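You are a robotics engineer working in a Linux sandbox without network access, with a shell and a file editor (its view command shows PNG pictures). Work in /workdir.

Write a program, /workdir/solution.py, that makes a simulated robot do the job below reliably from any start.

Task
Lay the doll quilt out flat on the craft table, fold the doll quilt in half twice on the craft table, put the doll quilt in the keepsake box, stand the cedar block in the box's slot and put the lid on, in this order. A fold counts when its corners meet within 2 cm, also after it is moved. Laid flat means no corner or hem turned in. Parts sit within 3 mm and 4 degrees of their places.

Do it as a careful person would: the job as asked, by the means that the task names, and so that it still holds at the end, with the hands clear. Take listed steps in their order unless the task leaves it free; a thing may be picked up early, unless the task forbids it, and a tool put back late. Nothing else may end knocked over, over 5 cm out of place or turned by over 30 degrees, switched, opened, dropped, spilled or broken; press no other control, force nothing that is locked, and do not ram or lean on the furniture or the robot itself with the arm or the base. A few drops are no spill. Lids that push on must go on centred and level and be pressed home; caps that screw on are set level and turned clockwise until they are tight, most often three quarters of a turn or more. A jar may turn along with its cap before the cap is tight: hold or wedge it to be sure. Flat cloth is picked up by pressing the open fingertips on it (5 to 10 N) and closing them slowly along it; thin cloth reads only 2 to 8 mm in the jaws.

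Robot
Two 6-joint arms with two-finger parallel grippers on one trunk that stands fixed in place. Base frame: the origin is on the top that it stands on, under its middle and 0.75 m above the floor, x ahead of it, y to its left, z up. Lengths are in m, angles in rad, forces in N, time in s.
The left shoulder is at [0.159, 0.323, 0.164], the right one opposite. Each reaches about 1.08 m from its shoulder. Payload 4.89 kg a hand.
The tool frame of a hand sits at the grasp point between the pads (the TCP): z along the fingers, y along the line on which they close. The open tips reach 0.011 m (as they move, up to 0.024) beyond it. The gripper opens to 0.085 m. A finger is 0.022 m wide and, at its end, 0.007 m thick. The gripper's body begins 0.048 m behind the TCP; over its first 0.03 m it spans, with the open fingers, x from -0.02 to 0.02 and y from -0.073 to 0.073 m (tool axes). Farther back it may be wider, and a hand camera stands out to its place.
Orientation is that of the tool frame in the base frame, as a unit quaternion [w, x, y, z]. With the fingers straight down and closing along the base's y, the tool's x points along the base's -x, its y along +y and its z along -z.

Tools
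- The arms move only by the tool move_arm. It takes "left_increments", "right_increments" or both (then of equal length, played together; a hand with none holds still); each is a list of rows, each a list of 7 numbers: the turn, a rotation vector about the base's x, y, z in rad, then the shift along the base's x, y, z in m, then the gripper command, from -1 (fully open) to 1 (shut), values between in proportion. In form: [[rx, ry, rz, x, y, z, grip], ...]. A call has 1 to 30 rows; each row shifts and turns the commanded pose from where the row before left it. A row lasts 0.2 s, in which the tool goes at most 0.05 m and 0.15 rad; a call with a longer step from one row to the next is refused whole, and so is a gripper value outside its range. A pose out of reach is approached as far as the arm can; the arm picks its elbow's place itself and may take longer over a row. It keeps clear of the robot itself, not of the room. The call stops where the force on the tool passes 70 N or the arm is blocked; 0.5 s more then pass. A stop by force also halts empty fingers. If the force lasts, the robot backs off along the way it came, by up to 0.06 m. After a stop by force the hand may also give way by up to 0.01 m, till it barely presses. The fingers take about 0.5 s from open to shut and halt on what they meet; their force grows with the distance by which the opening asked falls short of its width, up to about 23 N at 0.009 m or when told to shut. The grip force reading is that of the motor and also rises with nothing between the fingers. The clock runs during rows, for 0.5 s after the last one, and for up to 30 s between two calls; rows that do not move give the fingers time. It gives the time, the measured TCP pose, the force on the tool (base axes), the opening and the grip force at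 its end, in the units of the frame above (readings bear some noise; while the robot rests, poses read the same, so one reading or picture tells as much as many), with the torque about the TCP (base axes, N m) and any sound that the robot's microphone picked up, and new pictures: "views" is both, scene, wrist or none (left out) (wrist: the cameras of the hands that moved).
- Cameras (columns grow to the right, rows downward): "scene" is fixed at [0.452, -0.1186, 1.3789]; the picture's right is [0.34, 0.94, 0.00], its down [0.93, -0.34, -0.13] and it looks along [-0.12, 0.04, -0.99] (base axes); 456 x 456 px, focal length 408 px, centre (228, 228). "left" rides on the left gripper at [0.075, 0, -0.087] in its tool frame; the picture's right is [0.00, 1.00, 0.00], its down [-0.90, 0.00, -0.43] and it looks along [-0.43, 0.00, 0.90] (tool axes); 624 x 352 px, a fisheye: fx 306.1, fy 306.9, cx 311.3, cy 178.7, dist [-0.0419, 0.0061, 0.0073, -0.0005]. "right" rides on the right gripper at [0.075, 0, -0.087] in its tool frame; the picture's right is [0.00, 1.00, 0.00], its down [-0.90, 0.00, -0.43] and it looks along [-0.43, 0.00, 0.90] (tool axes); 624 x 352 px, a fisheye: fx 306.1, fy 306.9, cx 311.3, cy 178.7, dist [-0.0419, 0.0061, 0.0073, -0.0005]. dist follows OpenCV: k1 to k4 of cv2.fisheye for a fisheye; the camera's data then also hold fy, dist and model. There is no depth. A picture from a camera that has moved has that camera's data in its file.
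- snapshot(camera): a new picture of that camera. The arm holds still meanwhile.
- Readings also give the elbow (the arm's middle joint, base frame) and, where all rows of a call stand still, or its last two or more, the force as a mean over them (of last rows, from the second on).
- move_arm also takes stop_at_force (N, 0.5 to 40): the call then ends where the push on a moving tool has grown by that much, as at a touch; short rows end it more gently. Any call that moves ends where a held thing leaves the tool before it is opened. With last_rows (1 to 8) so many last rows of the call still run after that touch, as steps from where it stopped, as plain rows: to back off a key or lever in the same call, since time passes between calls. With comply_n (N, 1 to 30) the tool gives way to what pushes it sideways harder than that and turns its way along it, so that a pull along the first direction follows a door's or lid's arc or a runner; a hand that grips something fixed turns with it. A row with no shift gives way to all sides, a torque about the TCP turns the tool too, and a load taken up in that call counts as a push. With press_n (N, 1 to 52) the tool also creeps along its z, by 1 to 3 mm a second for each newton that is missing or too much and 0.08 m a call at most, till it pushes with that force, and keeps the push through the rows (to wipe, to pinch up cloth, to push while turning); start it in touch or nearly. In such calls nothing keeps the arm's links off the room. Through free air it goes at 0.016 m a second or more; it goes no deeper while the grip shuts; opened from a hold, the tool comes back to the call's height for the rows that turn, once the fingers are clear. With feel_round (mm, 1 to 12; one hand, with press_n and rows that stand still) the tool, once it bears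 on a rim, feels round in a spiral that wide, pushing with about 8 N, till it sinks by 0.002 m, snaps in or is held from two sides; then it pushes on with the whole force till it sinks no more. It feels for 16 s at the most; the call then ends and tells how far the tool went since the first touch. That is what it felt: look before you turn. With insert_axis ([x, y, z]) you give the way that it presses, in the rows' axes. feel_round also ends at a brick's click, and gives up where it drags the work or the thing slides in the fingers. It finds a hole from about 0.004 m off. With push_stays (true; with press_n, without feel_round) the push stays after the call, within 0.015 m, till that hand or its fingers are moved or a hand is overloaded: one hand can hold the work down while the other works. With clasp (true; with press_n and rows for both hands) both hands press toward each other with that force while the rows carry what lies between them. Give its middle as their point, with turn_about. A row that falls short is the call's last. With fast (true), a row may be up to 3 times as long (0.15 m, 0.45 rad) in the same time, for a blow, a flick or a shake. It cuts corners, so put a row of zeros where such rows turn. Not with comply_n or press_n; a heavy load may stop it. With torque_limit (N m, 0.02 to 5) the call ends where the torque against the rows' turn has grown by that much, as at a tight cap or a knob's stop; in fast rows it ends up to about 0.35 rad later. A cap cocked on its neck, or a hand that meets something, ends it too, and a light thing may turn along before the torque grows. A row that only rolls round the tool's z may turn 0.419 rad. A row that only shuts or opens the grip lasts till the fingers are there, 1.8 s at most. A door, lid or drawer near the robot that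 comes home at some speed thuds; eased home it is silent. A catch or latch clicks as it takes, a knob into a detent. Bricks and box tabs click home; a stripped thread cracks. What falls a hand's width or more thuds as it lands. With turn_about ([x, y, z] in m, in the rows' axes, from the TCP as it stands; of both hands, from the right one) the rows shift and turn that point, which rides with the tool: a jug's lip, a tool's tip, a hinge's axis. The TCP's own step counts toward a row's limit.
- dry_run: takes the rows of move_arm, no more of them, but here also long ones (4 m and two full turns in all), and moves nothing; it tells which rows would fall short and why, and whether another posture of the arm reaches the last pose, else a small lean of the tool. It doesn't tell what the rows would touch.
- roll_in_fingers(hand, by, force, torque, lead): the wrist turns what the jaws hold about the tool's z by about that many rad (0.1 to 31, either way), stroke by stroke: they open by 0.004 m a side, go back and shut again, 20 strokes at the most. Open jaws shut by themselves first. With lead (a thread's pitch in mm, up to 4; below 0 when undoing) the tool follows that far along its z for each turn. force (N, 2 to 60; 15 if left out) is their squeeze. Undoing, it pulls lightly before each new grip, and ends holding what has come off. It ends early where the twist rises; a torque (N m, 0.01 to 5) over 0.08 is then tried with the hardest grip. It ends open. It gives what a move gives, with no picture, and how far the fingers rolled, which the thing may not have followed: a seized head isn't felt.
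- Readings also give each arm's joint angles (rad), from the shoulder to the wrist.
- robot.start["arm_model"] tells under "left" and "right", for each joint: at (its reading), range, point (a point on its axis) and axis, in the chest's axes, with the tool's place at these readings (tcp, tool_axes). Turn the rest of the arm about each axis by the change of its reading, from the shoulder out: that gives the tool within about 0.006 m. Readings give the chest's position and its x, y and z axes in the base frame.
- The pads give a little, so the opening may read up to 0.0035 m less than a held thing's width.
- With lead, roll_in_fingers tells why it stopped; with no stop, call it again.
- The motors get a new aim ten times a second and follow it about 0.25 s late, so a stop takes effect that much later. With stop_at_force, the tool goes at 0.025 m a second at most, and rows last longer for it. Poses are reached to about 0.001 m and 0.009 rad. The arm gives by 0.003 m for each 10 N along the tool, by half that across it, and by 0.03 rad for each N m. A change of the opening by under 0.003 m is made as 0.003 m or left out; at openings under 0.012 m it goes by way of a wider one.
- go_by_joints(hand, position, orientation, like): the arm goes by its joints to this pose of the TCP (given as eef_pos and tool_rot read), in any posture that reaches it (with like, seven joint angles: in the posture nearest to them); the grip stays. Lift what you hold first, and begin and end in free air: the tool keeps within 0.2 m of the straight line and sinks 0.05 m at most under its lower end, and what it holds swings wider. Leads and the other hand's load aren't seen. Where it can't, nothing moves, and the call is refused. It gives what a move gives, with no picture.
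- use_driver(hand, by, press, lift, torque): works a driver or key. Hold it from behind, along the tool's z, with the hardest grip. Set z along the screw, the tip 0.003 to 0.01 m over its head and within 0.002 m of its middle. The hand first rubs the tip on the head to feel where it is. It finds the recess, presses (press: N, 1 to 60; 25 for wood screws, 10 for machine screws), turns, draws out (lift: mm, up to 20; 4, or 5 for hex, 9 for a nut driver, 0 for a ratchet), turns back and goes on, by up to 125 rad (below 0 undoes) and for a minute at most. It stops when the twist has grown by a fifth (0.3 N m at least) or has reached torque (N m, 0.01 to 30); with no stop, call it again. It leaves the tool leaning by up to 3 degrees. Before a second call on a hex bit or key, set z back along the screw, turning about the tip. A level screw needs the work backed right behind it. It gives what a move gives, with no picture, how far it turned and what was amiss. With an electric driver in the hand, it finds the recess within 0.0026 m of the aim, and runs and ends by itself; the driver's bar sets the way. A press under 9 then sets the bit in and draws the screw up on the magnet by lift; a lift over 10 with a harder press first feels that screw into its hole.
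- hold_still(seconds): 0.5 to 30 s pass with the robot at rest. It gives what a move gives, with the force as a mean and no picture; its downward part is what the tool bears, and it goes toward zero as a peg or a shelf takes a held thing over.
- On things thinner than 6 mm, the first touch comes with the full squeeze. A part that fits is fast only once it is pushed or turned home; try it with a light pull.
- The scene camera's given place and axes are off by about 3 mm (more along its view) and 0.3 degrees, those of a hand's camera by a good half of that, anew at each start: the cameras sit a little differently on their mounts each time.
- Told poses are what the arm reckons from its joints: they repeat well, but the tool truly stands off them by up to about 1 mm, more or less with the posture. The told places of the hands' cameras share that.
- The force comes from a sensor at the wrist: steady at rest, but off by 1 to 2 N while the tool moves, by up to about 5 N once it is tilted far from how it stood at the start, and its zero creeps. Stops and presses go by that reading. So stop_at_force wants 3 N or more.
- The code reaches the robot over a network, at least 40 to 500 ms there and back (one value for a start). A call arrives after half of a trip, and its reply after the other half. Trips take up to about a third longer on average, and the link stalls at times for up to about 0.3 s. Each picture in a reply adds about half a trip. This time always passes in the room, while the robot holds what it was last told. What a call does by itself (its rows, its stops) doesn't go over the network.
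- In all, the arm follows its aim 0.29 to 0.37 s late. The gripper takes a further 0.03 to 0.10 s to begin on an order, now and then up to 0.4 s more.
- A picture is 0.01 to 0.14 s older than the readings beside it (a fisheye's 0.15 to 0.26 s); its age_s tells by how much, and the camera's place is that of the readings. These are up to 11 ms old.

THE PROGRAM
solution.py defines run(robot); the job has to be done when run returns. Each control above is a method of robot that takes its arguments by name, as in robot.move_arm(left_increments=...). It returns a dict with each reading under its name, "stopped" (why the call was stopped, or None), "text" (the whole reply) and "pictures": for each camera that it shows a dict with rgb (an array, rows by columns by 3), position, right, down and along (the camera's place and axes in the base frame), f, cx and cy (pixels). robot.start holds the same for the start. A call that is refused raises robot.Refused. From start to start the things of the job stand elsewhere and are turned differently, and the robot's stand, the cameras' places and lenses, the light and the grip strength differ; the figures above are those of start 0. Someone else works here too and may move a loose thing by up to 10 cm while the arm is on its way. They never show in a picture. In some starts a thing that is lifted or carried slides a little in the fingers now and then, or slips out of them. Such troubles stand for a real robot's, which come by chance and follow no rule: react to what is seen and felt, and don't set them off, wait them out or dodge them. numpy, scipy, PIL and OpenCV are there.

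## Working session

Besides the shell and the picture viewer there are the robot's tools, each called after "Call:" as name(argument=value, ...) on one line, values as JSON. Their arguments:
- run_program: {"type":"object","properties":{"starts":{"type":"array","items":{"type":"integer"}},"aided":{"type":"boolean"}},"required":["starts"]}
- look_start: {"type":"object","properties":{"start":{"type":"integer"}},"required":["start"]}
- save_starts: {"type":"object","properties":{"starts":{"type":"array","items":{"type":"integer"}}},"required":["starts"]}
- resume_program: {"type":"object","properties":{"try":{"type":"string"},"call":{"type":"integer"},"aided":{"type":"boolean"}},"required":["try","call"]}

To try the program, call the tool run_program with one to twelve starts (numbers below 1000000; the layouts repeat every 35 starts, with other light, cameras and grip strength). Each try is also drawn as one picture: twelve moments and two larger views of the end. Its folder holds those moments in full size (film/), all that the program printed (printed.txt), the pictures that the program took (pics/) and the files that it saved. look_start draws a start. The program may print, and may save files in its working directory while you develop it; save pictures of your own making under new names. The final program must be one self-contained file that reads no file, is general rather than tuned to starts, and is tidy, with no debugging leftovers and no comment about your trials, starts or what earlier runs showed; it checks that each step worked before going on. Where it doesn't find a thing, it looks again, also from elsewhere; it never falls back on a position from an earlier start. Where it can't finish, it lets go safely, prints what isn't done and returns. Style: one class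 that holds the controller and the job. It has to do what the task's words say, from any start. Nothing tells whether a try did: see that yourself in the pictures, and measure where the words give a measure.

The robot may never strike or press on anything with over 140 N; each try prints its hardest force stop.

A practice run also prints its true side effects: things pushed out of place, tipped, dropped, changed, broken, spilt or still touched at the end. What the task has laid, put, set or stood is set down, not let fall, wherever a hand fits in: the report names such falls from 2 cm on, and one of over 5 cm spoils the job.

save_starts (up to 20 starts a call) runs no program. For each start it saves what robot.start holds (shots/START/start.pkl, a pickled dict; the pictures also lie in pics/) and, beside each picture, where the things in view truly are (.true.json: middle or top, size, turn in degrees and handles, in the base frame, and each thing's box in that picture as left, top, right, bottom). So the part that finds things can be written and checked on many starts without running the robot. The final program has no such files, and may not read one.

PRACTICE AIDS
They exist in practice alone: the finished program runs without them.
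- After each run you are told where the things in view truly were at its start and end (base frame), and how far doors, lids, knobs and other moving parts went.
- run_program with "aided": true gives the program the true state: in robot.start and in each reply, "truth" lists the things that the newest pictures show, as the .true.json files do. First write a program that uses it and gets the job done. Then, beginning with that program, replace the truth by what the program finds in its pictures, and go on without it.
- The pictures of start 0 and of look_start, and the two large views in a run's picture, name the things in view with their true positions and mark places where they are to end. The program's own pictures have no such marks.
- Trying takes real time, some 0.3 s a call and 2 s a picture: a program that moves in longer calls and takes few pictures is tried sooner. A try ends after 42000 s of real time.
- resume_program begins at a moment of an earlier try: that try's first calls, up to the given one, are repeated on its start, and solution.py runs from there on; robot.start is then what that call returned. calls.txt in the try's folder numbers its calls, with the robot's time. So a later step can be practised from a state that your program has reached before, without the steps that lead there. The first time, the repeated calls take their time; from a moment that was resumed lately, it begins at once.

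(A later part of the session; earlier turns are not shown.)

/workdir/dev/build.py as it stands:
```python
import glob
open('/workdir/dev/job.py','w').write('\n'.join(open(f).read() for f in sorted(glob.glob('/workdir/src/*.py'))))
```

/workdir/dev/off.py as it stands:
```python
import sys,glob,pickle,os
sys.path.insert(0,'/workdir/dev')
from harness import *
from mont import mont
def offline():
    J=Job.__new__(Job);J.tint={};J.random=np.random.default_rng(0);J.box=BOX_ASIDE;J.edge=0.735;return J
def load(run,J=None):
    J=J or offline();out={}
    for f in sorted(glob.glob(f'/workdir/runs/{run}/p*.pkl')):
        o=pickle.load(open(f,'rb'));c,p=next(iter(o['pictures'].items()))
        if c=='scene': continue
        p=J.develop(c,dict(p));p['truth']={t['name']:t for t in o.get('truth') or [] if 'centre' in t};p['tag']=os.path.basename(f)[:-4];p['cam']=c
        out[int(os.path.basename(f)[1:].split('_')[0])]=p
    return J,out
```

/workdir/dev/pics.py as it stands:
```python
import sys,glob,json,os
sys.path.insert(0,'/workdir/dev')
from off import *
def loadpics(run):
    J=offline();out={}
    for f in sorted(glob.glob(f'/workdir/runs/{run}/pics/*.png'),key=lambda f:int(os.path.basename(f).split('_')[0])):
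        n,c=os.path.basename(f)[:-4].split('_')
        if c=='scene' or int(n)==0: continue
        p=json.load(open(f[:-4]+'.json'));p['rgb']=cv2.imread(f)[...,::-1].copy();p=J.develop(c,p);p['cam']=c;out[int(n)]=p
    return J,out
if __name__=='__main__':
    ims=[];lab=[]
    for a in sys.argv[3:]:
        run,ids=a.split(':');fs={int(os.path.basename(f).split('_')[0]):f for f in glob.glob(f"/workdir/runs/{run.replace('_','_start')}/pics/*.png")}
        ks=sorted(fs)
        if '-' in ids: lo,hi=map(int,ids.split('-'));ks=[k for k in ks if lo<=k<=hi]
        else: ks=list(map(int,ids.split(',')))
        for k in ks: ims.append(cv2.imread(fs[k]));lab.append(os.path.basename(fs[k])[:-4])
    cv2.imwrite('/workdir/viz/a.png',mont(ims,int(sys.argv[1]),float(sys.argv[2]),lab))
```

```bash
cd /workdir && cat src/60_rigid_steps.py src/30_cameras.py; cat dev/full.py dev/harness.py dev/res.py dev/t_sum.py
```

```text
    # ------------------------------------------------------------------ box, lid and block

    def slide_box(self, goal):
        """Takes the box by a long wall and slides it to the goal."""
        for _ in range(5):
            self.find_box()
            turn = wrap(goal[2] - self.box[2], 180)
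            if length(goal[:2] - self.box[:2]) < 0.015 and abs(turn) < 5:
                return
            outward = self.box[2] + (180 if abs(wrap(self.box[2] + turn / 2)) > 90 else 0)
            spin = self.spin_for("right", self.box, outward + 90 + turn / 2, 180) - turn / 2
            path = [[*(self.box[:2] + (goal[:2] - self.box[:2]) * min(1, 2 * t)
                       + unit(outward + turn * t) * (BOX_HALF[0] - 0.004)), RIM_Z - 0.004, spin + turn * t, 0, 0]
                    for t in np.linspace(0, 1, 9)]
            self.travel({"right": np.add(path[0], [0, 0, 0.04, 0, 0, 0])}, jaw=0.035)
            if not self.touch("right", 0.04, force=8):
                self.grip(["right"], 0)
                if 0.004 < self.opening("right") < 0.014:
                    self.try_move({"right": path[1:]}, speed=0.06)
                    self.box = np.array([*goal[:2], self.box[2] + turn])
                self.grip(["right"], 0.035)
            self.move({"right": self.shifted("right", z=0.08)})
        raise RuntimeError("the box could not be slid to its place")

    def make_room(self):
        """Moves the box, and the lid if need be, off the part of the table on which the quilt is spread."""
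        self.slide_box(BOX_ASIDE)
        self.park("right")
        self.robot.tag = 'lid'
        self.find_lid()
        if placed(self.lid, BOX_HALF * [(1, 1), (1, -1), (-1, 1), (-1, -1)])[:, 1].min() < WORK[1] + 0.225:
            turn = wrap(-self.lid[2], 90)
            self.take_knob("left", [*self.lid[:2], LID_Z + KNOB], self.heading("left", self.lid))
            self.lay_lid("left", LID_ASIDE, turn, 0.1)
            self.find_lid()

    def set_down(self, hand, depth, width):
        """Lowers what the hand holds till it is borne, lets go and draws back."""
        if not self.touch(hand, depth):
            raise RuntimeError("nothing bore what was being set down")
        self.release(hand, width)

    def release(self, hand, width):
        self.grip([hand], width)
        self.move({hand: self.shifted(hand, *attitude(*self.pose(hand)[3:])[:, 2] * -0.07)}, speed=0.1)

    def take_block(self, hand, middle, axes):
        """Grips the block, and gives the lean at which it then stands upright."""
        axes = axes * np.copysign(1, axes[2])
        top = axes[2].argmax()
        across = 1 if top == 0 else 0
        spin = self.spin_for(hand, middle, bearing(axes[:, across]) + 90, 180)
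        lean = unit(bearing(axes[:, top])) * np.degrees(np.arccos(min(axes[2, top], 1)))
        lean *= length(lean) > 9 and gap(self.box, middle) > 0
        if top != 2:
            middle, lean = middle - 0.003 * axes[:, top], lean - 20 * unit(spin)
        pose = self.tip_at(middle[:2], middle[2], spin, lean, BLOCK[across])
        above = pose - [*attitude(*pose[3:])[:, 2] * 0.035, 0, 0, 0]
        self.travel({hand: above}, height=0.13, jaw=BLOCK[across] + 0.018)
        self.try_move({hand: pose}, stop_at_force=5)
        if self.pose(hand)[2] > pose[2] + 0.008:
            raise RuntimeError("the fingers met something over the block")
        self.grip([hand], 0)
        if abs(self.opening(hand) - BLOCK[across]) > 0.004:
            raise RuntimeError("the cedar block is not in the fingers")
        return 0 if top == 2 else 70

    def stand_block(self, hand, lean, height):
        """Stands the held block upright where both hands reach it."""
        width = self.opening(hand)
        spin = 18 * SIDE[hand]
        goal = self.tip_at(HANDOVER, BLOCK[2] / 2 + 0.014, spin, lean * unit(spin), width)
        self.travel({hand: goal}, height=height, speed=0.12)
        self.set_down(hand, 0.03, width + 0.02)

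    def put_block(self):
        """Stands the cedar block in the box's slot."""
        if self.block_is_slotted():
            return
        self.park("right")
        hand, block = self.find_block()
        self.robot.note('block', block[0], block[1][2], np.round(self.dev_fit, 1))
        if hand == "left" or abs(block[1][2, 2]) < 0.98 or gap(self.box, block[0]) < 0.05:
            self.stand_block(hand, self.take_block(hand, *block), 0.095 if hand == "left" else 0.125)
            self.park(hand)
            block = self.measure_block("right", HANDOVER)
            if block is None or abs(block[1][2, 2]) < 0.98:
                raise RuntimeError("the cedar block does not stand where it was set down")
        self.find_box(exact=True)
        self.take_block("right", *block)
        z = self.pose("right")[2] + FLOOR_Z
        slot = placed(self.box, (0, SLOT_OFFSET))
        spin = self.spin_for("right", slot, self.box[2] + 90, 180)
        self.travel({"right": [*slot, z + 0.065, spin, 0, 0]}, height=z + 0.075, speed=0.1, wait=2)
        borne = self.touch("right", 0.07)
        self.robot.note('touch', self.pose("right")[2] - z)
        if 0.008 < self.pose("right")[2] - z < 0.03:
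            self.play({"right": [(self.pose("right"), 0)] * 3}, press_n=8, feel_round=5)
            self.robot.note('felt', self.pose("right")[2] - z)
        if self.pose("right")[2] - z > 0.008 or not borne:
            self.stand_block("right", 0, 0.125)
            raise RuntimeError("the cedar block did not go into the slot")
        self.release("right", BLOCK[0] + 0.012)
        if not self.block_is_slotted():
            raise RuntimeError("the cedar block is not in the slot")

    def take_knob(self, hand, top, spin):
        """Takes the lid by its knob, whose top is at this point."""
        self.travel({hand: [*top[:2], top[2] + 0.035, spin, 0, 0]}, jaw=0.05)
        self.touch(hand, 0.039, force=8)
        if self.pose(hand)[2] > top[2] + 0.013:
            raise RuntimeError("the fingers met something over the lid")
        self.grip([hand], 0)
        if not 0.02 < self.opening(hand) < 0.04:
            raise RuntimeError("the lid's knob is not in the fingers")

    def carry_lid(self, hand, goal, height):
        try:
            self.travel({hand: goal}, height=height, speed=0.1, wait=2)
        finally:
            self.lid = self.pose(hand)[:2]

    def lay_lid(self, hand, point, turn, height):
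        """Carries the held lid to this point of the table, turning it on the way, and lays it down."""
        self.carry_lid(hand, [*point[:2], LID_Z + KNOB + 0.02, self.pose(hand)[3] + turn, 0, 0], height)
        self.set_down(hand, 0.035, 0.05)
        self.park(hand)

    def free_lid(self):
        """Lays a lid that has come to rest against the box, or askew on it, flat on the table."""
        hand = "left" if self.lid[1] > 0.1 else "right"
        top = self.find_knob(hand, self.lid)
        self.take_knob(hand, top, self.spin_for(hand, top, bearing(self.box[:2] - top[:2]) + 90, 180))
        self.lay_lid(hand, (0.36, max(0.28, self.box[1] + 0.42)), 0, 0.17)

    def seat_lid(self, z, spin):
        """Dips one corner of the held lid into the box, pushes it against both walls and levels it."""
        first, second = (np.array([*unit(spin + turn), 0, 0, 0, 0]) for turn in (45, 135))
        over = np.array([*self.box[:2], z + 0.024, spin, *2 * unit(spin + 90)])
        self.carry_lid("left", over - 0.003 * (first + second), z + 0.035)
        self.touch("left", 0.022)
        pose = self.pose("left")
        self.try_move({"left": [pose + 0.009 * first, pose + 0.009 * (first + second)]}, speed=0.008, wait=2)
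        pose = self.pose("left") - 0.002 * (first + second)
        self.try_move({"left": [*pose[:2], pose[2] - 0.009, spin, 0, 0]}, speed=0.008, wait=2)
        self.try_move({"left": self.shifted("left", z=0.002)}, wait=2)
        self.release("left", 0.05)

    def put_lid(self):
        """Sets the lid on the box."""
        try:
            self.find_lid(exact=True)
        except RuntimeError:
            self.park("left")
            self.free_lid()
            self.find_lid(exact=True)
        self.park("left")
        self.find_box(exact=True)
        self.park("right")
        rest, turn = self.lid, wrap(self.box[2] - self.lid[2], 180)
        middle = self.heading("left", (self.lid + self.box) / 2) - turn / 2
        spin = middle + wrap(self.lid[2] + 45 - middle, 90)
        self.take_knob("left", [*self.lid[:2], LID_Z + KNOB], spin)
        self.seat_lid(self.pose("left")[2] + LID_RISE, spin + turn)
        self.grip(["left"], 0)
        self.touch("left", 0.06, force=8)
        top = self.pose("left")[:3] - [0, 0, self.overhang(0) + 0.001]
        self.robot.note("knob", top * 1000, self.wrench("left")[0])
        self.move({"left": self.shifted("left", z=0.03)})
        rise = top[2] - (LID_Z + LID_RISE + KNOB)
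        if rise > 0.002:
            self.take_knob("left", top, spin + turn)
            self.lay_lid("left", rest, -turn, top[2] + 0.025)
        if abs(rise) > 0.002:
            raise RuntimeError("the lid is not home on the box")
    # ------------------------------------------------------------------ cameras

    @staticmethod
    def project(picture, points):
        offset = points - picture["position"]
        x, y, z = (offset @ picture[axis] for axis in ("right", "down", "along"))
        radius = np.hypot(x, y) + 1e-12
        angle = np.minimum(np.arctan2(radius, z), 1.5)
        scale = angle * np.polyval([*picture["dist"][::-1], 1], angle ** 2) / radius
        return np.stack([picture["cx"] + picture["f"] * x * scale,
                         picture["cy"] + picture["fy"] * y * scale], -1) - 0.5

    def sample(self, picture, points, z):
        """(redness, blueness, brightness) against the table's at points of a level plane; 0 if unseen."""
        points = np.concatenate([points, np.full(points.shape[:-1] + (1,), z)], -1)
        pixels = self.project(picture, points).astype(np.float32).reshape(len(points), -1, 2)
        return cv2.remap(picture["colour"], pixels, None, cv2.INTER_LINEAR).reshape(points.shape)

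    @staticmethod
    def grid(centre, half, step):
        offsets = [np.arange(-h, h + step / 2, step) for h in np.broadcast_to(half, 2)]
        return np.asarray(centre[:2]) + np.stack(np.meshgrid(*offsets, indexing="ij"), -1)

    def develop(self, hand, picture):
        """Adds to a picture its colours as log ratios, with the camera's tint of the table taken off."""
        for key in ("position", "right", "down", "along"):
            picture[key] = np.asarray(picture[key], float)
        log = np.log(cv2.GaussianBlur(picture["rgb"].astype(np.float32), (0, 0), 0.6) + 8)
        red, green, blue = np.moveaxis(log, -1, 0)
        picture["colour"] = np.dstack([red - green, blue - green, green])
        if hand not in self.tint:
            seen = self.sample(picture, self.grid((0.38, 0.08), (0.28, 0.52), 0.005), 0).reshape(-1, 3)
            glare = seen[:, 0] + seen[:, 2] > np.log(254)
            seen = seen[(seen[:, 0] < 0.27) & (seen[:, 1] < 0) & (seen[:, 2] > 4.2) & ~glare]
            self.tint[hand] = np.median(seen, 0)
        picture["colour"] -= self.tint[hand]
        return picture

    def snap(self, hand):
        self.state = self.robot.hold_still(seconds=0.5)
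        return self.develop(hand, dict(self.robot.snapshot(camera=hand)["pictures"][hand]))

    def look(self, hand, spot, height, spin=None):
        """A picture from straight above the spot, which then lies clear of the open fingers."""
        spin = self.spin_for(hand, spot, self.heading(hand, spot) + 90 * SIDE[hand] if spin is None else spin)
        lean = 13 * unit(spin)
        position = np.array([*spot[:2], height]) - attitude(spin, *lean) @ CAMERA_MOUNT
        self.travel({hand: [*position, spin, *lean]}, height=min(0.2, position[2]), jaw=OPEN)
        return self.snap(hand)

    @staticmethod
    def wood(colour):
        red, blue = colour[..., 0], colour[..., 1]
        return np.clip(np.minimum(red + blue, 3 * red) / 0.2, 0, 1)
import sys,os;sys.path.insert(0,'/workdir/dev')
from harness import *
FORCE=()
@guarded
def run(robot):
    R=Spy(robot,1900);J=Job(R)
    R.note(os.getcwd())
    if any(os.getcwd().endswith(f'start{n}') for n in FORCE):
        real=J.pack_quilt;n=[0]
        def twice():
            n[0]+=1;real()
            if n[0]==1: raise RuntimeError('forced')
        J.pack_quilt=twice
    J.work()
    R.note('END',J.state['clock'],*[(k,R.truth[k]['centre'],R.truth[k]['yaw'],R.truth[k]['tilt']) for k in ('keepsake box','cedar block','keepsake box lid') if k in R.truth])
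import sys,pickle,time;sys.path.insert(0,'/workdir/dev')
from job import *
import job
np.set_printoptions(precision=3,suppress=True,linewidth=200)
def variant():
    f='/workdir/dev/counter';n=int(open(f).read());open(f,'w').write(str(n+1));return n
class Spy:
    def __init__(s,r,cap=3000): s.cap=cap;s.r=r;s.start=r.start;s.Refused=r.Refused;s.truth={};s.n=0;s.tag='';s.log=open('log.txt','w')
    def note(s,*a): print(*a,file=s.log,flush=True)
    def quilt(s):
        q=s.truth.get('doll quilt')
        return q and (q['lies_open'],q['top_z'])
    def keep(s,o): pickle.dump(o,open(f'k{s.n:02d}.pkl','wb'))
    def __getattr__(s,name):
        def f(**k):
            o=getattr(s.r,name)(**k)
            if o.get('clock',0)>s.cap: raise TimeoutError('time cap')
            for t in o.get('truth') or []:
                if 'centre' in t: s.truth[t['name']]=t
            if name=='snapshot':
                s.n+=1;pickle.dump(o,open(f'p{s.n:02d}_{s.tag}.pkl','wb'))
            for l in o['text'].split('\n'):
                if 'reach' in l or 'sound' in l or 'heard' in l: s.note('   !',s.n,s.tag,l[:160])
            if o.get('stopped') and 'as was asked' not in o['stopped']: s.note('   stopped',s.n,s.tag,o['stopped'][:120])
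            return o
        return f
def err(J,name,place,period=180):
    t=J.robot.truth.get(name)
    return t and np.round([*(place[:2]-t['centre'][:2])*1000,wrap(place[2]-t['yaw'],period)],1)
def st(J,h): return f"{h[0]} {J.pose(h)} f{J.state[h+'_wrist_force']} t{J.state[h+'_torque']} w{J.opening(h)}"

def guarded(f):
    import traceback
    def run(robot):
        try: f(robot)
        except Exception as e: print('EXC',repr(e)[:150],[f'{x.name}:{x.lineno}' for x in traceback.extract_tb(e.__traceback__)][-5:])
    return run
def clear_quilt(J):
    c=J.robot.truth['doll quilt']['centre'];J.travel({'right':[c[0],c[1],0.07,90,0,0]},jaw=OPEN);J.touch('right',0.045,6);J.grip(['right'],0)
    J.try_move({'right':[[c[0],c[1],0.12,90,0,0],[0.25,-0.05,0.12,90,0,0],[0.2,-0.1,0.06,90,0,0]]});J.grip(['right'],OPEN);J.park('right')
def spread(R):
    c=np.array(R.truth['doll quilt']['own_corners']);return round(length(c[:,None]-c).max()*1000),np.round((c-c.mean(0))*1000).astype(int).tolist(),R.quilt()
def pairs(R):
    c=np.array(R.truth['doll quilt']['own_corners']);c=c[np.argsort(c[:,0])];return np.round((c[::2]-c[1::2])*1000).astype(int).tolist(),R.quilt()
from harness import *
import os,glob,re
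def resume(robot,run):
    R=Spy(robot);J=Job(R);n=re.search(r'start(\d+)',os.getcwd()).group(1);d=f'/workdir/runs/{run}_start{n}'
    for f in sorted(glob.glob(d+'/p0*.pkl')):
        c,p=next(iter(pickle.load(open(f,'rb'))['pictures'].items()));J.develop(c,dict(p))
    J.edge=float(re.search(r'table edge ([\d.]+)',open(d+'/log.txt').read()).group(1));J.box=BOX_ASIDE.copy()
    for h in HANDS: J.jaw[h]=0 if J.opening(h)<0.016 else min(J.opening(h),OPEN)
    return R,J
def corners(R): return np.array(R.truth['doll quilt']['own_corners'])
import sys,glob,re
for run in sys.argv[1:]:
  for f in sorted(glob.glob(f'/workdir/runs/{run}_start*/log.txt'),key=lambda f:int(re.search(r'start(\d+)',f).group(1))):
    s=re.search(r'start(\d+)',f).group(1)+':'
    for l in open(f):
        w=l.split()
        if l.startswith('laid'): s+=' '+w[3].strip('(,').replace('0.','.')+('+' if w[-1]=='1' else '-')
        elif l.startswith(('smoothed','stroked')): s+=f" {w[0][:2]}{w[1]}[{max(map(float,re.search(r'\[(.*)\]',l).group(1).split())):.0f}]"
        elif l.startswith('FOLD'): s+=f" {w[1][0].upper()}{w[2]}={w[5]}"
        elif l.startswith('FAILED'): s+=f" FAIL{w[1]}"
        elif 'propped' in l: s+=' prop'
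        elif 'top pinched' in l: s+=' tp'+','.join(f'{float(x)*1e4:.0f}' for x in re.findall(r': ([\d.e-]+)',l))
        elif 'stopped' in l and 'force' in l: s+=' FORCE'+w[1]
    print(s)
```

```bash
cd /workdir && cat src/45_find_quilt.py
```

```text
    # ------------------------------------------------------------------ seeing the quilt

    def cloth_map(self, picture, centre, half, step, z=0.003):
        """A plan view of the quilt: its red binding, its blue border and all that it covers."""
        points = self.grid(centre, half, step)
        redness, blueness, brightness = np.moveaxis(self.sample(picture, points, z), -1, 0)
        rays = np.insert(points, 2, z, -1) - picture["position"]
        clear = (rays @ picture["down"] < 0.14 * (rays @ picture["along"])) & (points[..., 0] > 0.12)
        red = np.clip(np.minimum(redness, 0.74 * (redness + blueness)) / 0.65, 0, 1) * clear
        blue = np.clip(np.minimum(blueness, 0.6 * (blueness - redness)) / 0.46, 0, 1) * clear
        tinted = np.uint8((blueness > 0.045) & clear | (red > 0.45))
        disc = np.uint8(length(self.grid((0, 0), round(0.004 / step), 1)) < 0.004 / step + 0.5)
        count, labels = cv2.connectedComponents(cv2.morphologyEx(tinted, cv2.MORPH_CLOSE, disc))
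        vivid = np.bincount(labels.ravel(), (np.maximum(red, blue) > 0.6).ravel(), count + 1)[1:]
        covered = binary_fill_holes(labels == 1 + vivid.argmax()) & (vivid.max() * step ** 2 > 0.0002)
        contrast = brightness + np.maximum(redness, blueness).clip(0) + np.abs(redness) + 2 * np.abs(blueness)
        return SimpleNamespace(points=points, step=step, red=red, blue=blue, covered=covered,
                               contrast=np.minimum(contrast, 0.5))

    @staticmethod
    def read(view, layer, points):
        """The values of one of a plan view's layers at these points."""
        index = (np.asarray(points) - view.points[0, 0]) / view.step
        return map_coordinates(np.float32(layer), np.moveaxis(index, -1, 0), order=1)

    def find_hems(self, view):
        """Points on the edge wherever a thin red binding runs beside the border, with outward bearings."""
        offsets = self.grid((0, 0), round(0.026 / view.step) * view.step, view.step)

        def band(layer, outward, inner, outer):
            inside = np.minimum(0.007 - np.abs(offsets @ unit(outward + 90)),
                                (outer - inner) / 2 - np.abs(offsets @ unit(outward) - (outer + inner) / 2))
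            kernel = np.clip(inside / view.step + 0.5, 0, 1)
            return cv2.filter2D(layer, -1, kernel / kernel.sum(), borderType=cv2.BORDER_CONSTANT)

        turns = np.arange(0, 360, 7.5)
        binding = np.array([band(view.red, turn, -0.006, 0) - band(view.red, turn, 0.002, 0.008) for turn in turns])
        border = np.array([band(view.blue, turn, -0.02, -0.008) - 0.3 for turn in turns])
        scores = np.sqrt(binding.clip(0) * border.clip(0))
        score, outward = scores.max(0), turns[scores.argmax(0)]
        ridge = np.all([score >= self.read(view, score, view.points + side * view.step * unit(outward))
                        for side in (-1, 1)], 0)
        order = np.argsort(-score[ridge])[:np.sum(score[ridge] > 0.27)]
        points, outward, chosen = view.points[ridge][order], outward[ridge][order], []
        for i, point in enumerate(points):
            if np.all(length(points[chosen] - point) > 0.006):
                chosen.append(i)
        points, outward = points[chosen], outward[chosen]
        offset = points - points[:, None]
        in_line = ((length(offset) < 0.014) & (np.abs(wrap(outward - outward[:, None])) < 20)
                   & (np.abs((offset * unit(outward)).sum(-1)) < 0.003))
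        return points[in_line.sum(1) > 1], outward[in_line.sum(1) > 1]

    def find_corners(self, view, points, outward):
        """The quilt's own corners: red tips at which two hems meet."""
        normals, tips = unit(outward), []
        turn = wrap(outward - outward[:, None])
        for i, j in np.argwhere((turn > 65) & (turn < 130) & (length(points - points[:, None]) < 0.05)):
            tip = np.linalg.solve(normals[[i, j]], (normals * points).sum(1)[[i, j]])
            arms = (tip - points[i]) @ unit(outward[i] + 90), (points[j] - tip) @ unit(outward[j] + 90)
            middle = unit(outward[i] + turn[i, j] / 2)
            binding = np.linspace(tip - 0.005 * middle, points[[i, j]] - 0.003 * normals[[i, j]], 6)
            if (0.016 < min(arms) and max(arms) < 0.04 and self.read(view, view.red, binding).min() > 0.3
                    and self.read(view, view.red, binding[-1] + 1.5 * (tip - points[[i, j]])).max() < 0.3
                    and self.read(view, view.blue, [tip - 0.021 * middle])[0] > 0.55):
                tips.append(tip)
        tips, corners = np.reshape(tips, (-1, 2)), []
        while len(tips):
            near = length(tips - tips[0]) < 0.02
            corners.append(np.median(tips[near], 0))
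            tips = tips[~near]
        return np.reshape(corners, (-1, 2))

    def see_quilt(self, picture, centre, half, step):
        view = self.cloth_map(picture, centre, half, step)
        view.hem, view.outward = self.find_hems(view)
        view.corners = self.find_corners(view, view.hem, view.outward)
        view.openness = view.covered.sum() * (step / QUILT) ** 2
        return view

    def survey(self):
        """The whole quilt, seen from high above it."""
        aim = WORK
        for other in ((0.45, 0.3), (0.45, -0.2), WORK, WORK, WORK, WORK):
            hand = "left" if aim[1] > -0.03 else "right"
            view = self.see_quilt(self.look(hand, aim, 0.63, 90 * SIDE[hand]), aim, (0.33, 0.25), 0.002)
            seen = view.points[view.covered]
            if len(seen):
                other = WORK[0], (seen[:, 1].min() + seen[:, 1].max()) / 2
                if np.abs(seen[:, 1] - aim[1]).max() < 0.22 or abs(other[1] - aim[1]) < 0.01:
                    return view
            self.park(hand)
            aim = np.array(other)
        raise RuntimeError("the quilt was not found")

    @staticmethod
    def frame(points, margin=0.0):
        """The corners of the smallest rectangle round the points, anticlockwise from the near right."""
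        middle, sides, yaw = cv2.minAreaRect(np.float32(points * 1000))
        corners = cv2.boxPoints((middle, np.add(sides, 2000 * margin), yaw)).astype(float) / 1000
        return corners[np.argsort(bearing(corners - corners.mean(0)))]

    def flat_field(self, view):
        """The corners of the field inside the border, and how far the quilt's own corners fall short.

        Where a hem is turned in, they fall short by the whole quilt.
        """
        crumpled = None, np.full(4, QUILT)
        if view.openness < 0.8 or len(view.hem) < 100:
            return crumpled
        field = self.fit_sides(view, -view.blue, self.frame(view.hem, -BORDER))
        corners = field + BORDER * 2 ** 0.5 * unit(bearing(field - field.mean(0)))
        binding = view.points[view.covered & (view.red > 0.35)]
        self.dev_short = [np.min(length(binding - c)) for c in corners], corners
        for start, end in zip(corners, np.roll(corners, -1, 0)):
            hem = view.hem[np.abs(wrap(view.outward + 90 - bearing(end - start))) < 25]
            line = np.linspace(start, end, 32)[3:-3]
            if abs(length(end - start) - QUILT) > 0.013 or np.min(length(line[:, None] - hem), 1, initial=1).max() > 0.013:
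                return crumpled
        return field, length(corners[:, None] - binding).min(1)

    def hem_quality(self, view):
        """For each hem point, how good a hold it is: it sticks out, with room for a finger and bare table beyond."""
        offset = view.hem - view.hem[:, None]
        along = (offset * unit(view.outward + 90)[:, None]).sum(-1)
        along *= (length(offset) < 0.022) & (np.abs(wrap(view.outward - view.outward[:, None])) < 30)
        corner = np.min(length(view.hem[:, None] - view.corners), 1, initial=1)
        room = np.minimum(np.max(along, 1, initial=0), np.max(-along, 1, initial=0)) > 0.005
        heap = binary_fill_holes(cv2.morphologyEx(np.uint8(view.covered), cv2.MORPH_CLOSE, np.ones((9, 9), np.uint8)))
        around = self.read(view, cv2.GaussianBlur(np.float32(heap), (0, 0), 0.03 / view.step), view.hem)
        beyond = self.read(view, heap, view.hem + 0.012 * unit(view.outward))
        return (0.25 * (0.45 - around) - 0.03 * (~room & (corner > 0.03)) - 0.05 * beyond
                - 1.0 * ((corner < 0.019) | (gap(self.box, view.hem) < 0.04)))

    @staticmethod
    def hem_spans(view):
        """For two hem points, the way anticlockwise along one hem from the first to the second, less its doubt."""
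        offset = view.hem - view.hem[:, None]
        way, bend = length(offset), np.abs(wrap(view.outward - view.outward[:, None]))
        ahead = unit(view.outward + 90)
        linked = ((np.minimum((offset * ahead).sum(-1), (offset * ahead[:, None]).sum(-1)) > 0.35 * way)
                  & (way < 0.1) & (bend < np.minimum(25 + 1000 * way, 85)))
        for corner in view.corners:
            along, across = ((unit(view.outward + turn) * (corner - view.hem)).sum(1) for turn in (90, 0))
            along *= np.abs(across) < 0.004 + 0.2 * np.abs(along)
            linked &= ~((along[:, None] > 0) & (way > along[:, None]) | (along < 0) & (way > -along))
        doubt = 0.5 * np.maximum(way - 0.02, 0) + 0.001 * np.maximum(bend - 25, 0)
        plain, doubted = (np.minimum(shortest_path(cost * linked), 9) for cost in (way, way + doubt))
        askew = np.maximum(*(np.abs(wrap(bearing(offset) - 90 - turn)) for turn in (view.outward, view.outward[:, None])))
        return np.where(plain < QUILT - 0.015, 2 * plain - doubted - 0.004 * np.maximum(askew - 55, 0), -9)

    def reaches(self, hand, points, spins):
        """Whether the hand can work at these points of the table."""
        own, other = (length(points - ARM_BASE * [1, side * SIDE[hand]]) for side in (1, -1))
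        return ((own > 0.3) & (own < 0.88) & (other > 0.33) & (length(points) > 0.19) & (points[..., 0] < self.edge - 0.01)
                & (np.abs(wrap(spins - self.heading(hand, points))) < 160))

    def choose_holds(self, view, luck):
        """Where to take the hem, as {hand: (point, outward bearing, spin)}, and which way to lay the quilt.

        Two points far apart on one hem are best. `luck` blurs the choice, so that it does not repeat.
        """
        quality = self.hem_quality(view) + luck * self.random.normal(size=len(view.hem))
        spans, offset = self.hem_spans(view), view.hem[:, None] - view.hem
        swing = np.abs(wrap(bearing(offset) - 90))
        merits = {-1: spans, 1: spans.T - 0.02}
        if view.openness > 0.95:
            # What is left is a tucked corner, and the quilt is turned till that is on the far hem.
            turn = np.sum(view.corners[:, 0] < WORK[0]) < 2
            merits[-1] = spans + 0.1 + 0.0015 * swing * turn - (np.abs(wrap(view.outward - view.outward[:, None])) > 45)
        options = []
        for toward, span in merits.items():
            spins = {hand: view.outward - 90 * toward * SIDE[hand] for hand in HANDS}
            usable = {hand: quality - ~self.reaches(hand, view.hem, spins[hand]) for hand in HANDS}
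            score = (span + usable["left"][:, None] + usable["right"] - 0.0003 * swing
                     - (swing > 105) - (length(offset) < 0.15))
            if score.size and score.max() > 0.08:
                options.append((score.max(), toward, dict(zip(HANDS, np.unravel_index(score.argmax(), score.shape)))))
            for hand in HANDS:
                score = (usable[hand] + 0.005 * np.sign(SIDE[hand] * (view.hem[:, 1] - WORK[1]))
                         + 0.001 * toward * (unit(view.outward)[:, 0] - 0.2))
                if score.size and score.max() > -0.5:
                    options.append((score.max() - 0.1, toward, {hand: score.argmax()}))
        _, toward, chosen = max(options, key=lambda option: option[0], default=(0, -1, {}))
        return {hand: (view.hem[i], view.outward[i],
                       self.spin_for(hand, view.hem[i], view.outward[i] - 90 * toward * SIDE[hand]))
                for hand, i in chosen.items()}, toward

    def choose_pinch(self, view):
        """Where to pinch the top layer, as {hand: pose}: inward of the border, where it leaves no kink."""
        middle = view.points[view.covered].mean(0)
        hand = "left" if middle[1] > 0 else "right"
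        points = view.points + 0.04 * unit(bearing(middle - view.points)) + self.random.uniform(-0.008, 0.008, 2)
        score = cv2.GaussianBlur(view.blue + 0.3 * view.covered, (0, 0), 0.02 / view.step)
        score *= (np.abs(gap(self.box, points)) > 0.06) & self.reaches(hand, points, self.heading(hand, points))
        if score.max() < 0.1:
            raise RuntimeError("the quilt is out of reach")
        point = points.reshape(-1, 2)[score.argmax()]
        return {hand: [*point, 0, self.heading(hand, point) + self.random.uniform(-90, 90), 0, 0]}

    def confirm_hem(self, hand, point, outward):
        """The hem point and its outward bearing, seen anew by the hand that hovers over it."""
        view = self.see_quilt(self.snap(hand), point, 0.06, 0.001)
        for corner in view.corners:
            if length(corner - point) < 0.035:
                point = corner + CORNER_HOLD * unit(bearing(point - corner))
        off = length(view.hem - point) + 0.0005 * np.maximum(np.abs(wrap(view.outward - outward)) - 25, 0)
        if np.min(off, initial=1) > 0.035:
            raise RuntimeError("the hem is not where it was seen")
        nearest = view.hem[off.argmin()]
        near = (length(view.hem - nearest) < 0.014) & (np.abs(wrap(view.outward - view.outward[off.argmin()])) < 30)
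        outward = bearing(unit(view.outward[near]).mean(0))
        point = nearest + unit(outward + 90) * np.clip((point - nearest) @ unit(outward + 90), -0.005, 0.005)
        return point + unit(outward) * np.median((view.hem[near] - point) @ unit(outward)), outward

    def fit_sides(self, view, layer, corners):
        """Moves the sides of a four-sided figure to where the layer falls off outward; gives the new corners."""
        along, across = np.linspace(0.08, 0.92, 40), np.arange(-0.014, 0.014, 0.0005)
        lines = []
        for start, end in zip(corners, np.roll(corners, -1, 0)):
            outward = unit(bearing(end - start) - 90)
            points = (start + along[:, None] * (end - start))[:, None] + across[:, None] * outward
            found = across[cv2.GaussianBlur(np.diff(self.read(view, layer, points)), (13, 1), 2.5).argmin(1)]
            first, last = least_squares(lambda p: np.interp(along, (0, 1), p) - found, [np.median(found)] * 2,
                                        loss="cauchy", f_scale=0.001).x
            lines.append(np.cross([*start + first * outward, 1], [*end + last * outward, 1]))
        crossings = np.cross(np.roll(lines, 1, 0), lines)
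        return crossings[:, :2] / crossings[:, 2:]

    def measure_field(self, field):
        """The field's corners from two views half a turn apart, beginning with the one that has the red patch."""
        middle = field.mean(0)
        views = [self.cloth_map(self.look("left", middle, 0.6, spin), middle, 0.28, 0.001) for spin in (90, -90)]
        field = np.mean([self.fit_sides(view, -view.blue, field) for view in views], 0)
        red = sum(self.read(view, cv2.blur(view.red, (45, 45)), 0.78 * field + 0.22 * middle) for view in views)
        self.dev_red = red
        return np.roll(field, -red.argmax(), 0)

    def see_folded(self, picture, spot, level):
        """The outline of all layers of the folded quilt and the top layer's own, anticlockwise from the near right."""
        view = self.cloth_map(picture, spot, (0.235, 0.15), 0.001, level + 0.005)
        vivid = np.maximum(view.red, view.blue)
        _, labels = cv2.connectedComponents(cv2.dilate(np.uint8(vivid > 0.7), None, iterations=15))
        border = labels == np.bincount(labels.ravel(), (view.blue > 0.7).ravel()).argmax()
        border &= cv2.erode(np.uint8(vivid > 0.6), None) > 0
        if border.sum() * view.step ** 2 < 0.004:
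            raise RuntimeError("the folded quilt is not where it was laid")
        view.outline = self.frame(view.points[border], 0.0015)
        inward = BORDER * 2 ** 0.5 * unit(bearing(view.outline[1] - view.outline[0]) + np.array([45, 135, 225, 315]))
        view.top = self.fit_sides(view, -view.blue, view.outline + inward) - inward
        depth, across = placed(np.array([0, 0, -bearing(inward[3])]), view.points[view.covered & (vivid > 0.5)]).T
        view.tip = np.ptp(across[depth < depth.min() + 0.003])
        return view

    def check_fold(self, hand, spot, folds, level=0.0):
        """The folded quilt's outline, once it is seen that its corners meet.

        Layers that do not lie on one another make the outline too large, stand out from under
        the top one, or break the band of its border. A corner tucked in underneath blunts the tip.
        """
        views = [self.see_folded(self.look(hand, spot, 0.36, spin), spot, level) for spin in (90, -90)]
        outline, top = np.mean([(view.outline, view.top) for view in views], 0)
        size = QUILT / np.array([folds, 2])
        excess = length(outline - np.roll(outline, -1, 0))[:2] - size
        bare = length(top - outline)[folds + 1:].max()
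        band = np.vstack([np.linspace((0.016, -0.016), end, 100) for end in ((0.016, -0.15), (size[0] - 0.02, -0.016))])
        whole = min(self.read(view, view.blue, placed(np.array([*view.top[3], bearing(top[2] - top[3])]), band)).min()
                    for view in views)
        blunt = folds == 1 and np.mean([view.tip for view in views]) > 0.018
        fitted = np.mean([self.fit_sides(view, view.contrast, view.outline) for view in views], 0)
        self.dev_fold(folds, outline, fitted, excess, bare, whole, np.mean([view.tip for view in views]))
        if np.any(np.abs(excess) > 0.07 * size + level) or bare > 0.017 or whole < 0.5 or blunt:
            raise RuntimeError("the quilt's corners do not meet")
        return outline if level else fitted

    def sight_corner(self, corner, turn):
        """A corner of the folded quilt, seen anew by the left hand; its sides run at `turn` and 90 degrees less."""
        view = self.cloth_map(self.snap("left"), corner, 0.09, 0.001)
        square = np.array([(0, 0), (0, -0.05), (0.05, -0.05), (0.05, 0)])
        for _ in range(2):
            corner = self.fit_sides(view, view.contrast, placed(np.array([*corner, turn]), square))[0]
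        return corner
```

```bash
cd /workdir && cat dev/t_hold.py; python dev/build.py; grep -c . runs/127_start117/calls.txt; cat runs/127_start117/printed.txt | head -20; cat runs/127_start122/printed.txt | head
```

```text
from pics import *
ims=[];lab=[]
for a in sys.argv[2:]:
    run,ids=a.split(':');J,P=loadpics(run.replace('_','_start'));J.box=BOX_ASIDE.copy();J.edge=0.685
    for n in map(int,ids.split(',')):
        p=P[n];v=J.see_quilt(p,WORK,(0.33,0.25),0.002);holds,t=J.choose_holds(v,0.009)
        g=Job.grid((0.445,0.05),0.25,0.0028)[::-1,::-1];px=Job.project(p,np.insert(g,2,0.003,-1)).astype(np.float32)
        im=cv2.remap(p['rgb'],px,None,cv2.INTER_LINEAR)[:,:,::-1].copy();f=lambda q:tuple(int(x) for x in ((g[0,0]-q)/0.0028)[::-1])
        for c in v.corners: cv2.circle(im,f(c),2,(0,255,255),-1)
        for h,(q,o,s) in holds.items(): cv2.circle(im,f(q),5,(0,200,0) if h=='left' else (255,0,255),2)
        ims.append(im);lab.append(f"{n} t{t}")
cv2.imwrite('/workdir/viz/a.png',mont(ims,int(sys.argv[1]),1,lab))
1041
Failed: the quilt's corners do not meet
Failed: the lid is not home on the box
Failed: the lid is not home on the box
Failed: stopped in row 30 (right hand): the held thing left the tool; the commanded pose is now the measured one
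Done.
Failed: stopped in row 6 (right hand): the held thing left the tool; the commanded pose is now the measured one
Failed: stopped in row 11 (right hand): the held thing left the tool; the commanded pose is now the measured one
Failed: the lid is not home on the box
Done.
```

```bash
cd /workdir && cat dev/t_surv.py dev/pics.py; grep -n snapshot runs/127_start123/calls.txt | awk -F: '{print $1}' | tr '\n' ' ' | cut -c1-1200; sed -n 955,1000p runs/127_start117/calls.txt | cut -c1-220
```

```text
from pics import *
ims=[];lab=[]
for a in sys.argv[2:]:
    run,ids=a.split(':');lo,hi=map(int,ids.split('-'));J,P=loadpics(run.replace('_','_start'))
    S=[n for n,p in P.items() if abs(p['position'][2]-0.63)<0.005]
    for n,m in zip(S,S[1:]+[99999]):
        p=P[n]
        if lo<=n<=hi and m-n>22:
            g=Job.grid((0.445,0.05),0.24,0.0035)[::-1,::-1];px=Job.project(p,np.insert(g,2,0.003,-1)).astype(np.float32)
            v=J.see_quilt(p,WORK,(0.33,0.25),0.002);b=J.flat_field(v)[1]
            ims.append(cv2.remap(p['rgb'],px,None,cv2.INTER_LINEAR)[:,:,::-1].copy());lab.append(f"{n} {v.openness:.2f} {b.max()*1000:.0f}")
cv2.imwrite('/workdir/viz/a.png',mont(ims,int(sys.argv[1]),1,lab));print(len(ims))
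import sys,glob,json,os
sys.path.insert(0,'/workdir/dev')
from off import *
def loadpics(run):
    J=offline();out={}
    for f in sorted(glob.glob(f'/workdir/runs/{run}/pics/*.png'),key=lambda f:int(os.path.basename(f).split('_')[0])):
        n,c=os.path.basename(f)[:-4].split('_')
        if c=='scene' or int(n)==0: continue
        p=json.load(open(f[:-4]+'.json'));p['rgb']=cv2.imread(f)[...,::-1].copy();p=J.develop(c,p);p['cam']=c;out[int(n)]=p
    return J,out
if __name__=='__main__':
    ims=[];lab=[]
    for a in sys.argv[3:]:
        run,ids=a.split(':');fs={int(os.path.basename(f).split('_')[0]):f for f in glob.glob(f"/workdir/runs/{run.replace('_','_start')}/pics/*.png")}
        ks=sorted(fs)
        if '-' in ids: lo,hi=map(int,ids.split('-'));ks=[k for k in ks if lo<=k<=hi]
        else: ks=list(map(int,ids.split(',')))
        for k in ks: ims.append(cv2.imread(fs[k]));lab.append(os.path.basename(fs[k])[:-4])
    cv2.imwrite('/workdir/viz/a.png',mont(ims,int(sys.argv[1]),float(sys.argv[2]),lab))
5 13 22 26 29 32 35 54 58 61 65 68 70 96 106 109 112 131 134 146 153 163 167 170 190 193 203 207 211 215 230 233 237 239 265 275 278 282 284 308 318 321 324 344 347 361 368 378 382 385 405 408 418 422 426 430 445 448 452 454 477 487 490 494 496 509 531 541 544 548 550 574 584 587 591 593 617 621 631 635 638 642 646 648 672 682 685 689 691 713 723 726 730 732 758 768 771 775 777 800 810 813 817 819 842 852 859 862 866 868 892 902 914 917 921 923 947 957 969 979 983 986 989 991 1013 1023 1026 1030 1032 1056 1066 1069 1073 1075 1101 1111 1123 1126 1130 1132 1157 1167 1170 1174 1176 1202 1212 1224 1227 1231 1233 1257 1267 1275 1279 1282 1286 1290 1292 1315 1325 1333 1336 1340 1342 1367 1377 1385 1388 1392 1394 1417 1427 1435 1438 1442 1444 1467 1477 1480 1484 1486 1510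 1520 1523 1527 1529 1552 1562 1566 1569 1572 1574 1598 1608 1611 1615 1617 1640 1650 1653 1657 1659 1674 1696 1706 1718 1721 1725 1729 1731 1755 1765 1768 1772 1774 1797 1807 1810 1814 1816 1838 1848 1851 1855 1857 1879 1889 1892 1896 1898 1924 1928 1931 1935 1938 1940 1966 1976 1979 1983 1985 2011 2021 2024 2028 2030 2055 2065 2068 2072 2074 2100 2110 2120 2124 2127 2130 2132 2157 2167 2170 2174 2178 2180 2206 2216 2219
955 2315.4 s move_arm
956 2317.3 s move_arm
957 2319.1 s move_arm
958 2322.7 s move_arm
959 2325.1 s move_arm
960 2326.5 s move_arm
961 2328.2 s move_arm
962 2329.8 s move_arm
963 2331.6 s move_arm
964 2334.5 s move_arm
965 2335.5 s move_arm
966 2337.3 s move_arm
967 2338.9 s move_arm
968 2339.8 s move_arm
969 2340.8 s move_arm
970 2342.4 s move_arm
971 2343.9 s move_arm
972 2349.3 s move_arm
973 2353.1 s move_arm
974 2354.3 s hold_still
975 2354.5 s snapshot
976 2358.6 s move_arm
977 2364.1 s move_arm
978 2365.3 s hold_still
979 2365.5 s snapshot
980 2369.8 s move_arm
981 2375.3 s move_arm
982 2379.1 s move_arm
983 2380.3 s hold_still
984 2380.5 s snapshot
985 2382.4 s move_arm
986 2383.6 s hold_still
987 2383.7 s snapshot
988 2385.8 s move_arm
989 2387.0 s hold_still
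990 2387.2 s snapshot
991 2392.3 s move_arm
992 2394.6 s move_arm
993 2396.4 s move_arm
994 2403.4 s move_arm
995 2404.9 s move_arm
996 2406.7 s move_arm
997 2407.7 s move_arm
998 2408.7 s move_arm
999 2410.2 s move_arm
1000 2411.8 s move_arm
```

```bash
cd /workdir && cat dev/lidtest.py; cd dev && python t_hold.py 6 127_123:487,584,682,768,852,957,1023,1111,1212,1325,1427,1520 && cd .. && sed -n 895,955p runs/127_start117/calls.txt | awk '{printf "%s:%s:%s ", $1,$2,substr($4,1,4)}'
```

```text
import sys;sys.path.insert(0,'/workdir/dev')
from harness import *
@guarded
def run(robot):
    R=Spy(robot);J=Job(R)
    J.park(*HANDS);J.find_box();offset=ARM_BASE-J.box[:2]
    J.home=J.box+[*unit(bearing(offset))*max(length(offset)-0.875,0),0]
    seat=J.seat_lid;play=J.play
    def rel():
        R.snapshot(camera='scene');l,b=R.truth['keepsake box lid'],R.truth['keepsake box']
        return f"lid-box {np.round((np.array(l['centre'])-b['centre'])*1000)} yaw {wrap(l['yaw']-b['yaw'],180)} tilt {l['tilt']} boxerr {err(J,'keepsake box',J.box)}"
    def p(steps,**k):
        r=play(steps,**k);R.note('    ',np.round((J.pose('left')[:3]-[*J.box[:2],0])*1000,1),'f',J.wrench('left')[0],'w',J.opening('left'),rel());return r
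    def s(z,spin):
        R.note('seat',z,spin);J.play=p
        try: seat(z,spin)
        finally: J.play=play
    J.seat_lid=s;out=[]
    for k in range(3):
        ok=J.succeeds(J.close_box);out.append(ok);R.note('RESULT',ok,rel())
        if not ok: J.succeeds(J.let_go)
        elif k<2:
            try:
                J.take_knob('left',[*J.box[:2],LID_Z+LID_RISE+KNOB],J.heading('left',J.box));J.lay_lid('left',(0.4,0.45),40,0.13)
            except RuntimeError as e: R.note('back failed',e);J.let_go()
    print(out)Traceback (most recent call last):
  File "/workdir/dev/t_hold.py", line 6, in <module>
    p=P[n];v=J.see_quilt(p,WORK,(0.33,0.25),0.002);holds,t=J.choose_holds(v,0.009)
      ~^^^
KeyError: 487
```

View /workdir/viz/a.png

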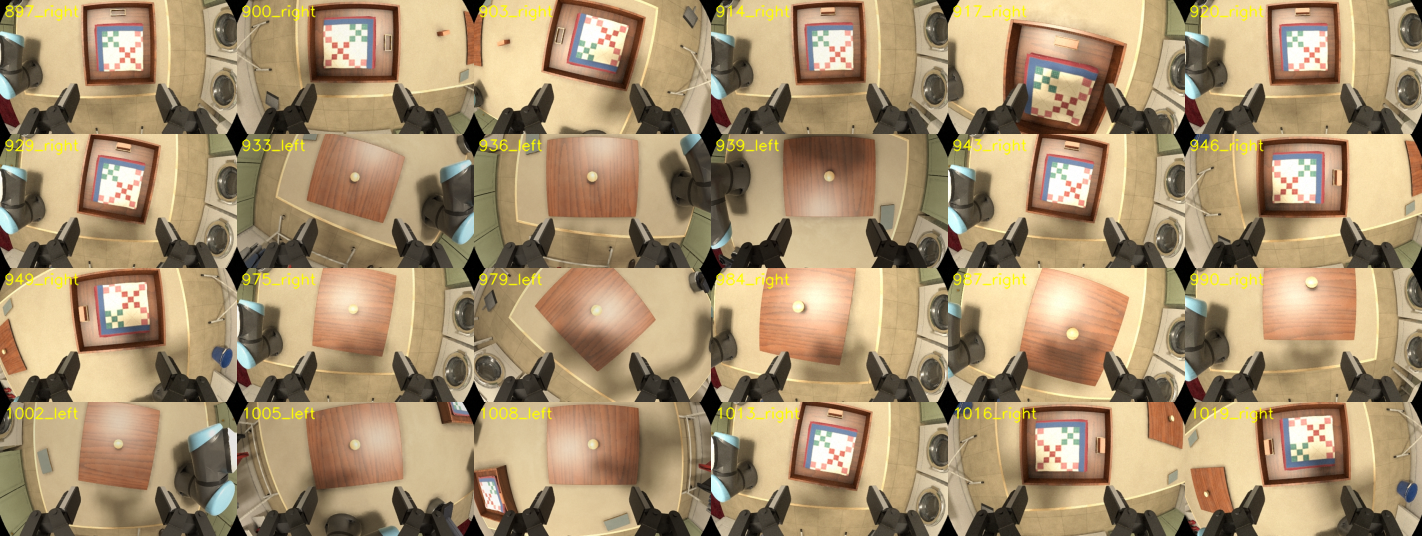

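```bash
cd /workdir && grep -H '^knob' runs/1[0-2]*_start*/log.txt | sed 's/runs\///;s/\/log.txt//' | awk '{print}' | tail -70; grep -n -i -A6 'lid' runs/127_start117/printed.txt | head -5; sed -n '/def find_lid/,/^    def block/p' src/40_find_rigid.py | head -90
```

```text
109_start81:knob [ 520.7   -318.4     99.917] [0.6 0.8 0.7]
109_start83:knob [ 484.8   -259.6    100.617] [ 0.  -0.6  0.7]
109_start84:knob [ 489.6   -251.6     99.717] [ 0.5 -0.1  1.6]
109_start85:knob [ 515.5   -170.8    100.317] [ 0.  -0.4  1.4]
109_start86:knob [ 496.8   -212.8    100.117] [-0.1  0.7  1.4]
109_start87:knob [ 526.1   -215.4    100.517] [ 0.  -0.2  1.6]
109_start88:knob [ 440.8   -239.7    100.217] [0.5 0.7 0.3]
109_start89:knob [ 507.    -238.4    100.317] [ 0.1 -0.1  0.7]
109_start90:knob [ 484.1   -207.3     99.017] [ 0.2 -0.6  2. ]
109_start92:knob [ 504.7   -201.5    100.517] [0.1 1.2 1.4]
109_start93:knob [ 538.9   -260.4    100.117] [0.2 0.3 1.5]
109_start94:knob [ 550.1   -232.3     99.717] [-1.3  1.1  0.4]
123_start100:knob [ 471.1   -238.1    100.017] [-1.1 -0.5  1.9]
123_start102:knob [ 512.6   -213.5    100.417] [0.1 0.4 1.8]
123_start104:knob [ 481.5   -241.6    100.317] [ 0.  -0.3  1.2]
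123_start105:knob [ 528.2   -266.     101.017] [0.  0.7 2. ]
123_start106:knob [ 471.7   -277.3    100.017] [ 0.  -0.2  1.2]
123_start107:knob [ 463.4   -195.3    101.417] [-0.5  0.2  1.8]
123_start108:knob [ 450.2   -158.     100.517] [ 0.7 -0.6  1.7]
123_start109:knob [ 477.3   -187.4    100.417] [-0.1  0.4  1.6]
123_start111:knob [ 504.4   -249.1    100.217] [ 0.  -0.4  1.4]
123_start96:knob [ 482.8   -155.8     99.917] [0.4 0.7 2.2]
123_start98:knob [ 466.1   -183.5     99.917] [-1.2  0.5  1.7]
123_start99:knob [ 431.6   -226.4    100.017] [-0.4 -0.2  0. ]
2:Failed: the lid is not home on the box
3:Failed: the lid is not home on the box
4-Failed: stopped in row 30 (right hand): the held thing left the tool; the commanded pose is now the measured one
5-Done.
    def find_lid(self, exact=False):
        self.lid = self.find("left", self.lid, True, LID_Z, exact)

    def find_knob(self, hand, spot):
        """The top of the lid's knob, which also tells where a lid is that does not lie flat."""
        pictures = [self.look(hand, spot[:2] + 0.07 * unit(turn), 0.38) for turn in (0, 120, 240)]
        points, levels = self.grid(spot, 0.22, 0.002), np.arange(0.04, 0.115, 0.004)
        radius = length(self.grid((0, 0), 0.04, 0.002))
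        knob, around = radius < 0.013, (radius > 0.018) & (radius < 0.04)
        match = np.array([np.min([cv2.filter2D(self.sample(picture, points, z)[..., :2].sum(-1), -1,
                                               around / around.sum() - knob / knob.sum())
                                  for picture in pictures], 0) for z in levels])
        if match.max() < 0.1:
            raise RuntimeError("the lid's knob was not found")
        level, row, column = np.unravel_index(match.argmax(), match.shape)
        return np.array([*points[row, column], levels[level]])

    def block_pixels(self, picture, spot, within):
```

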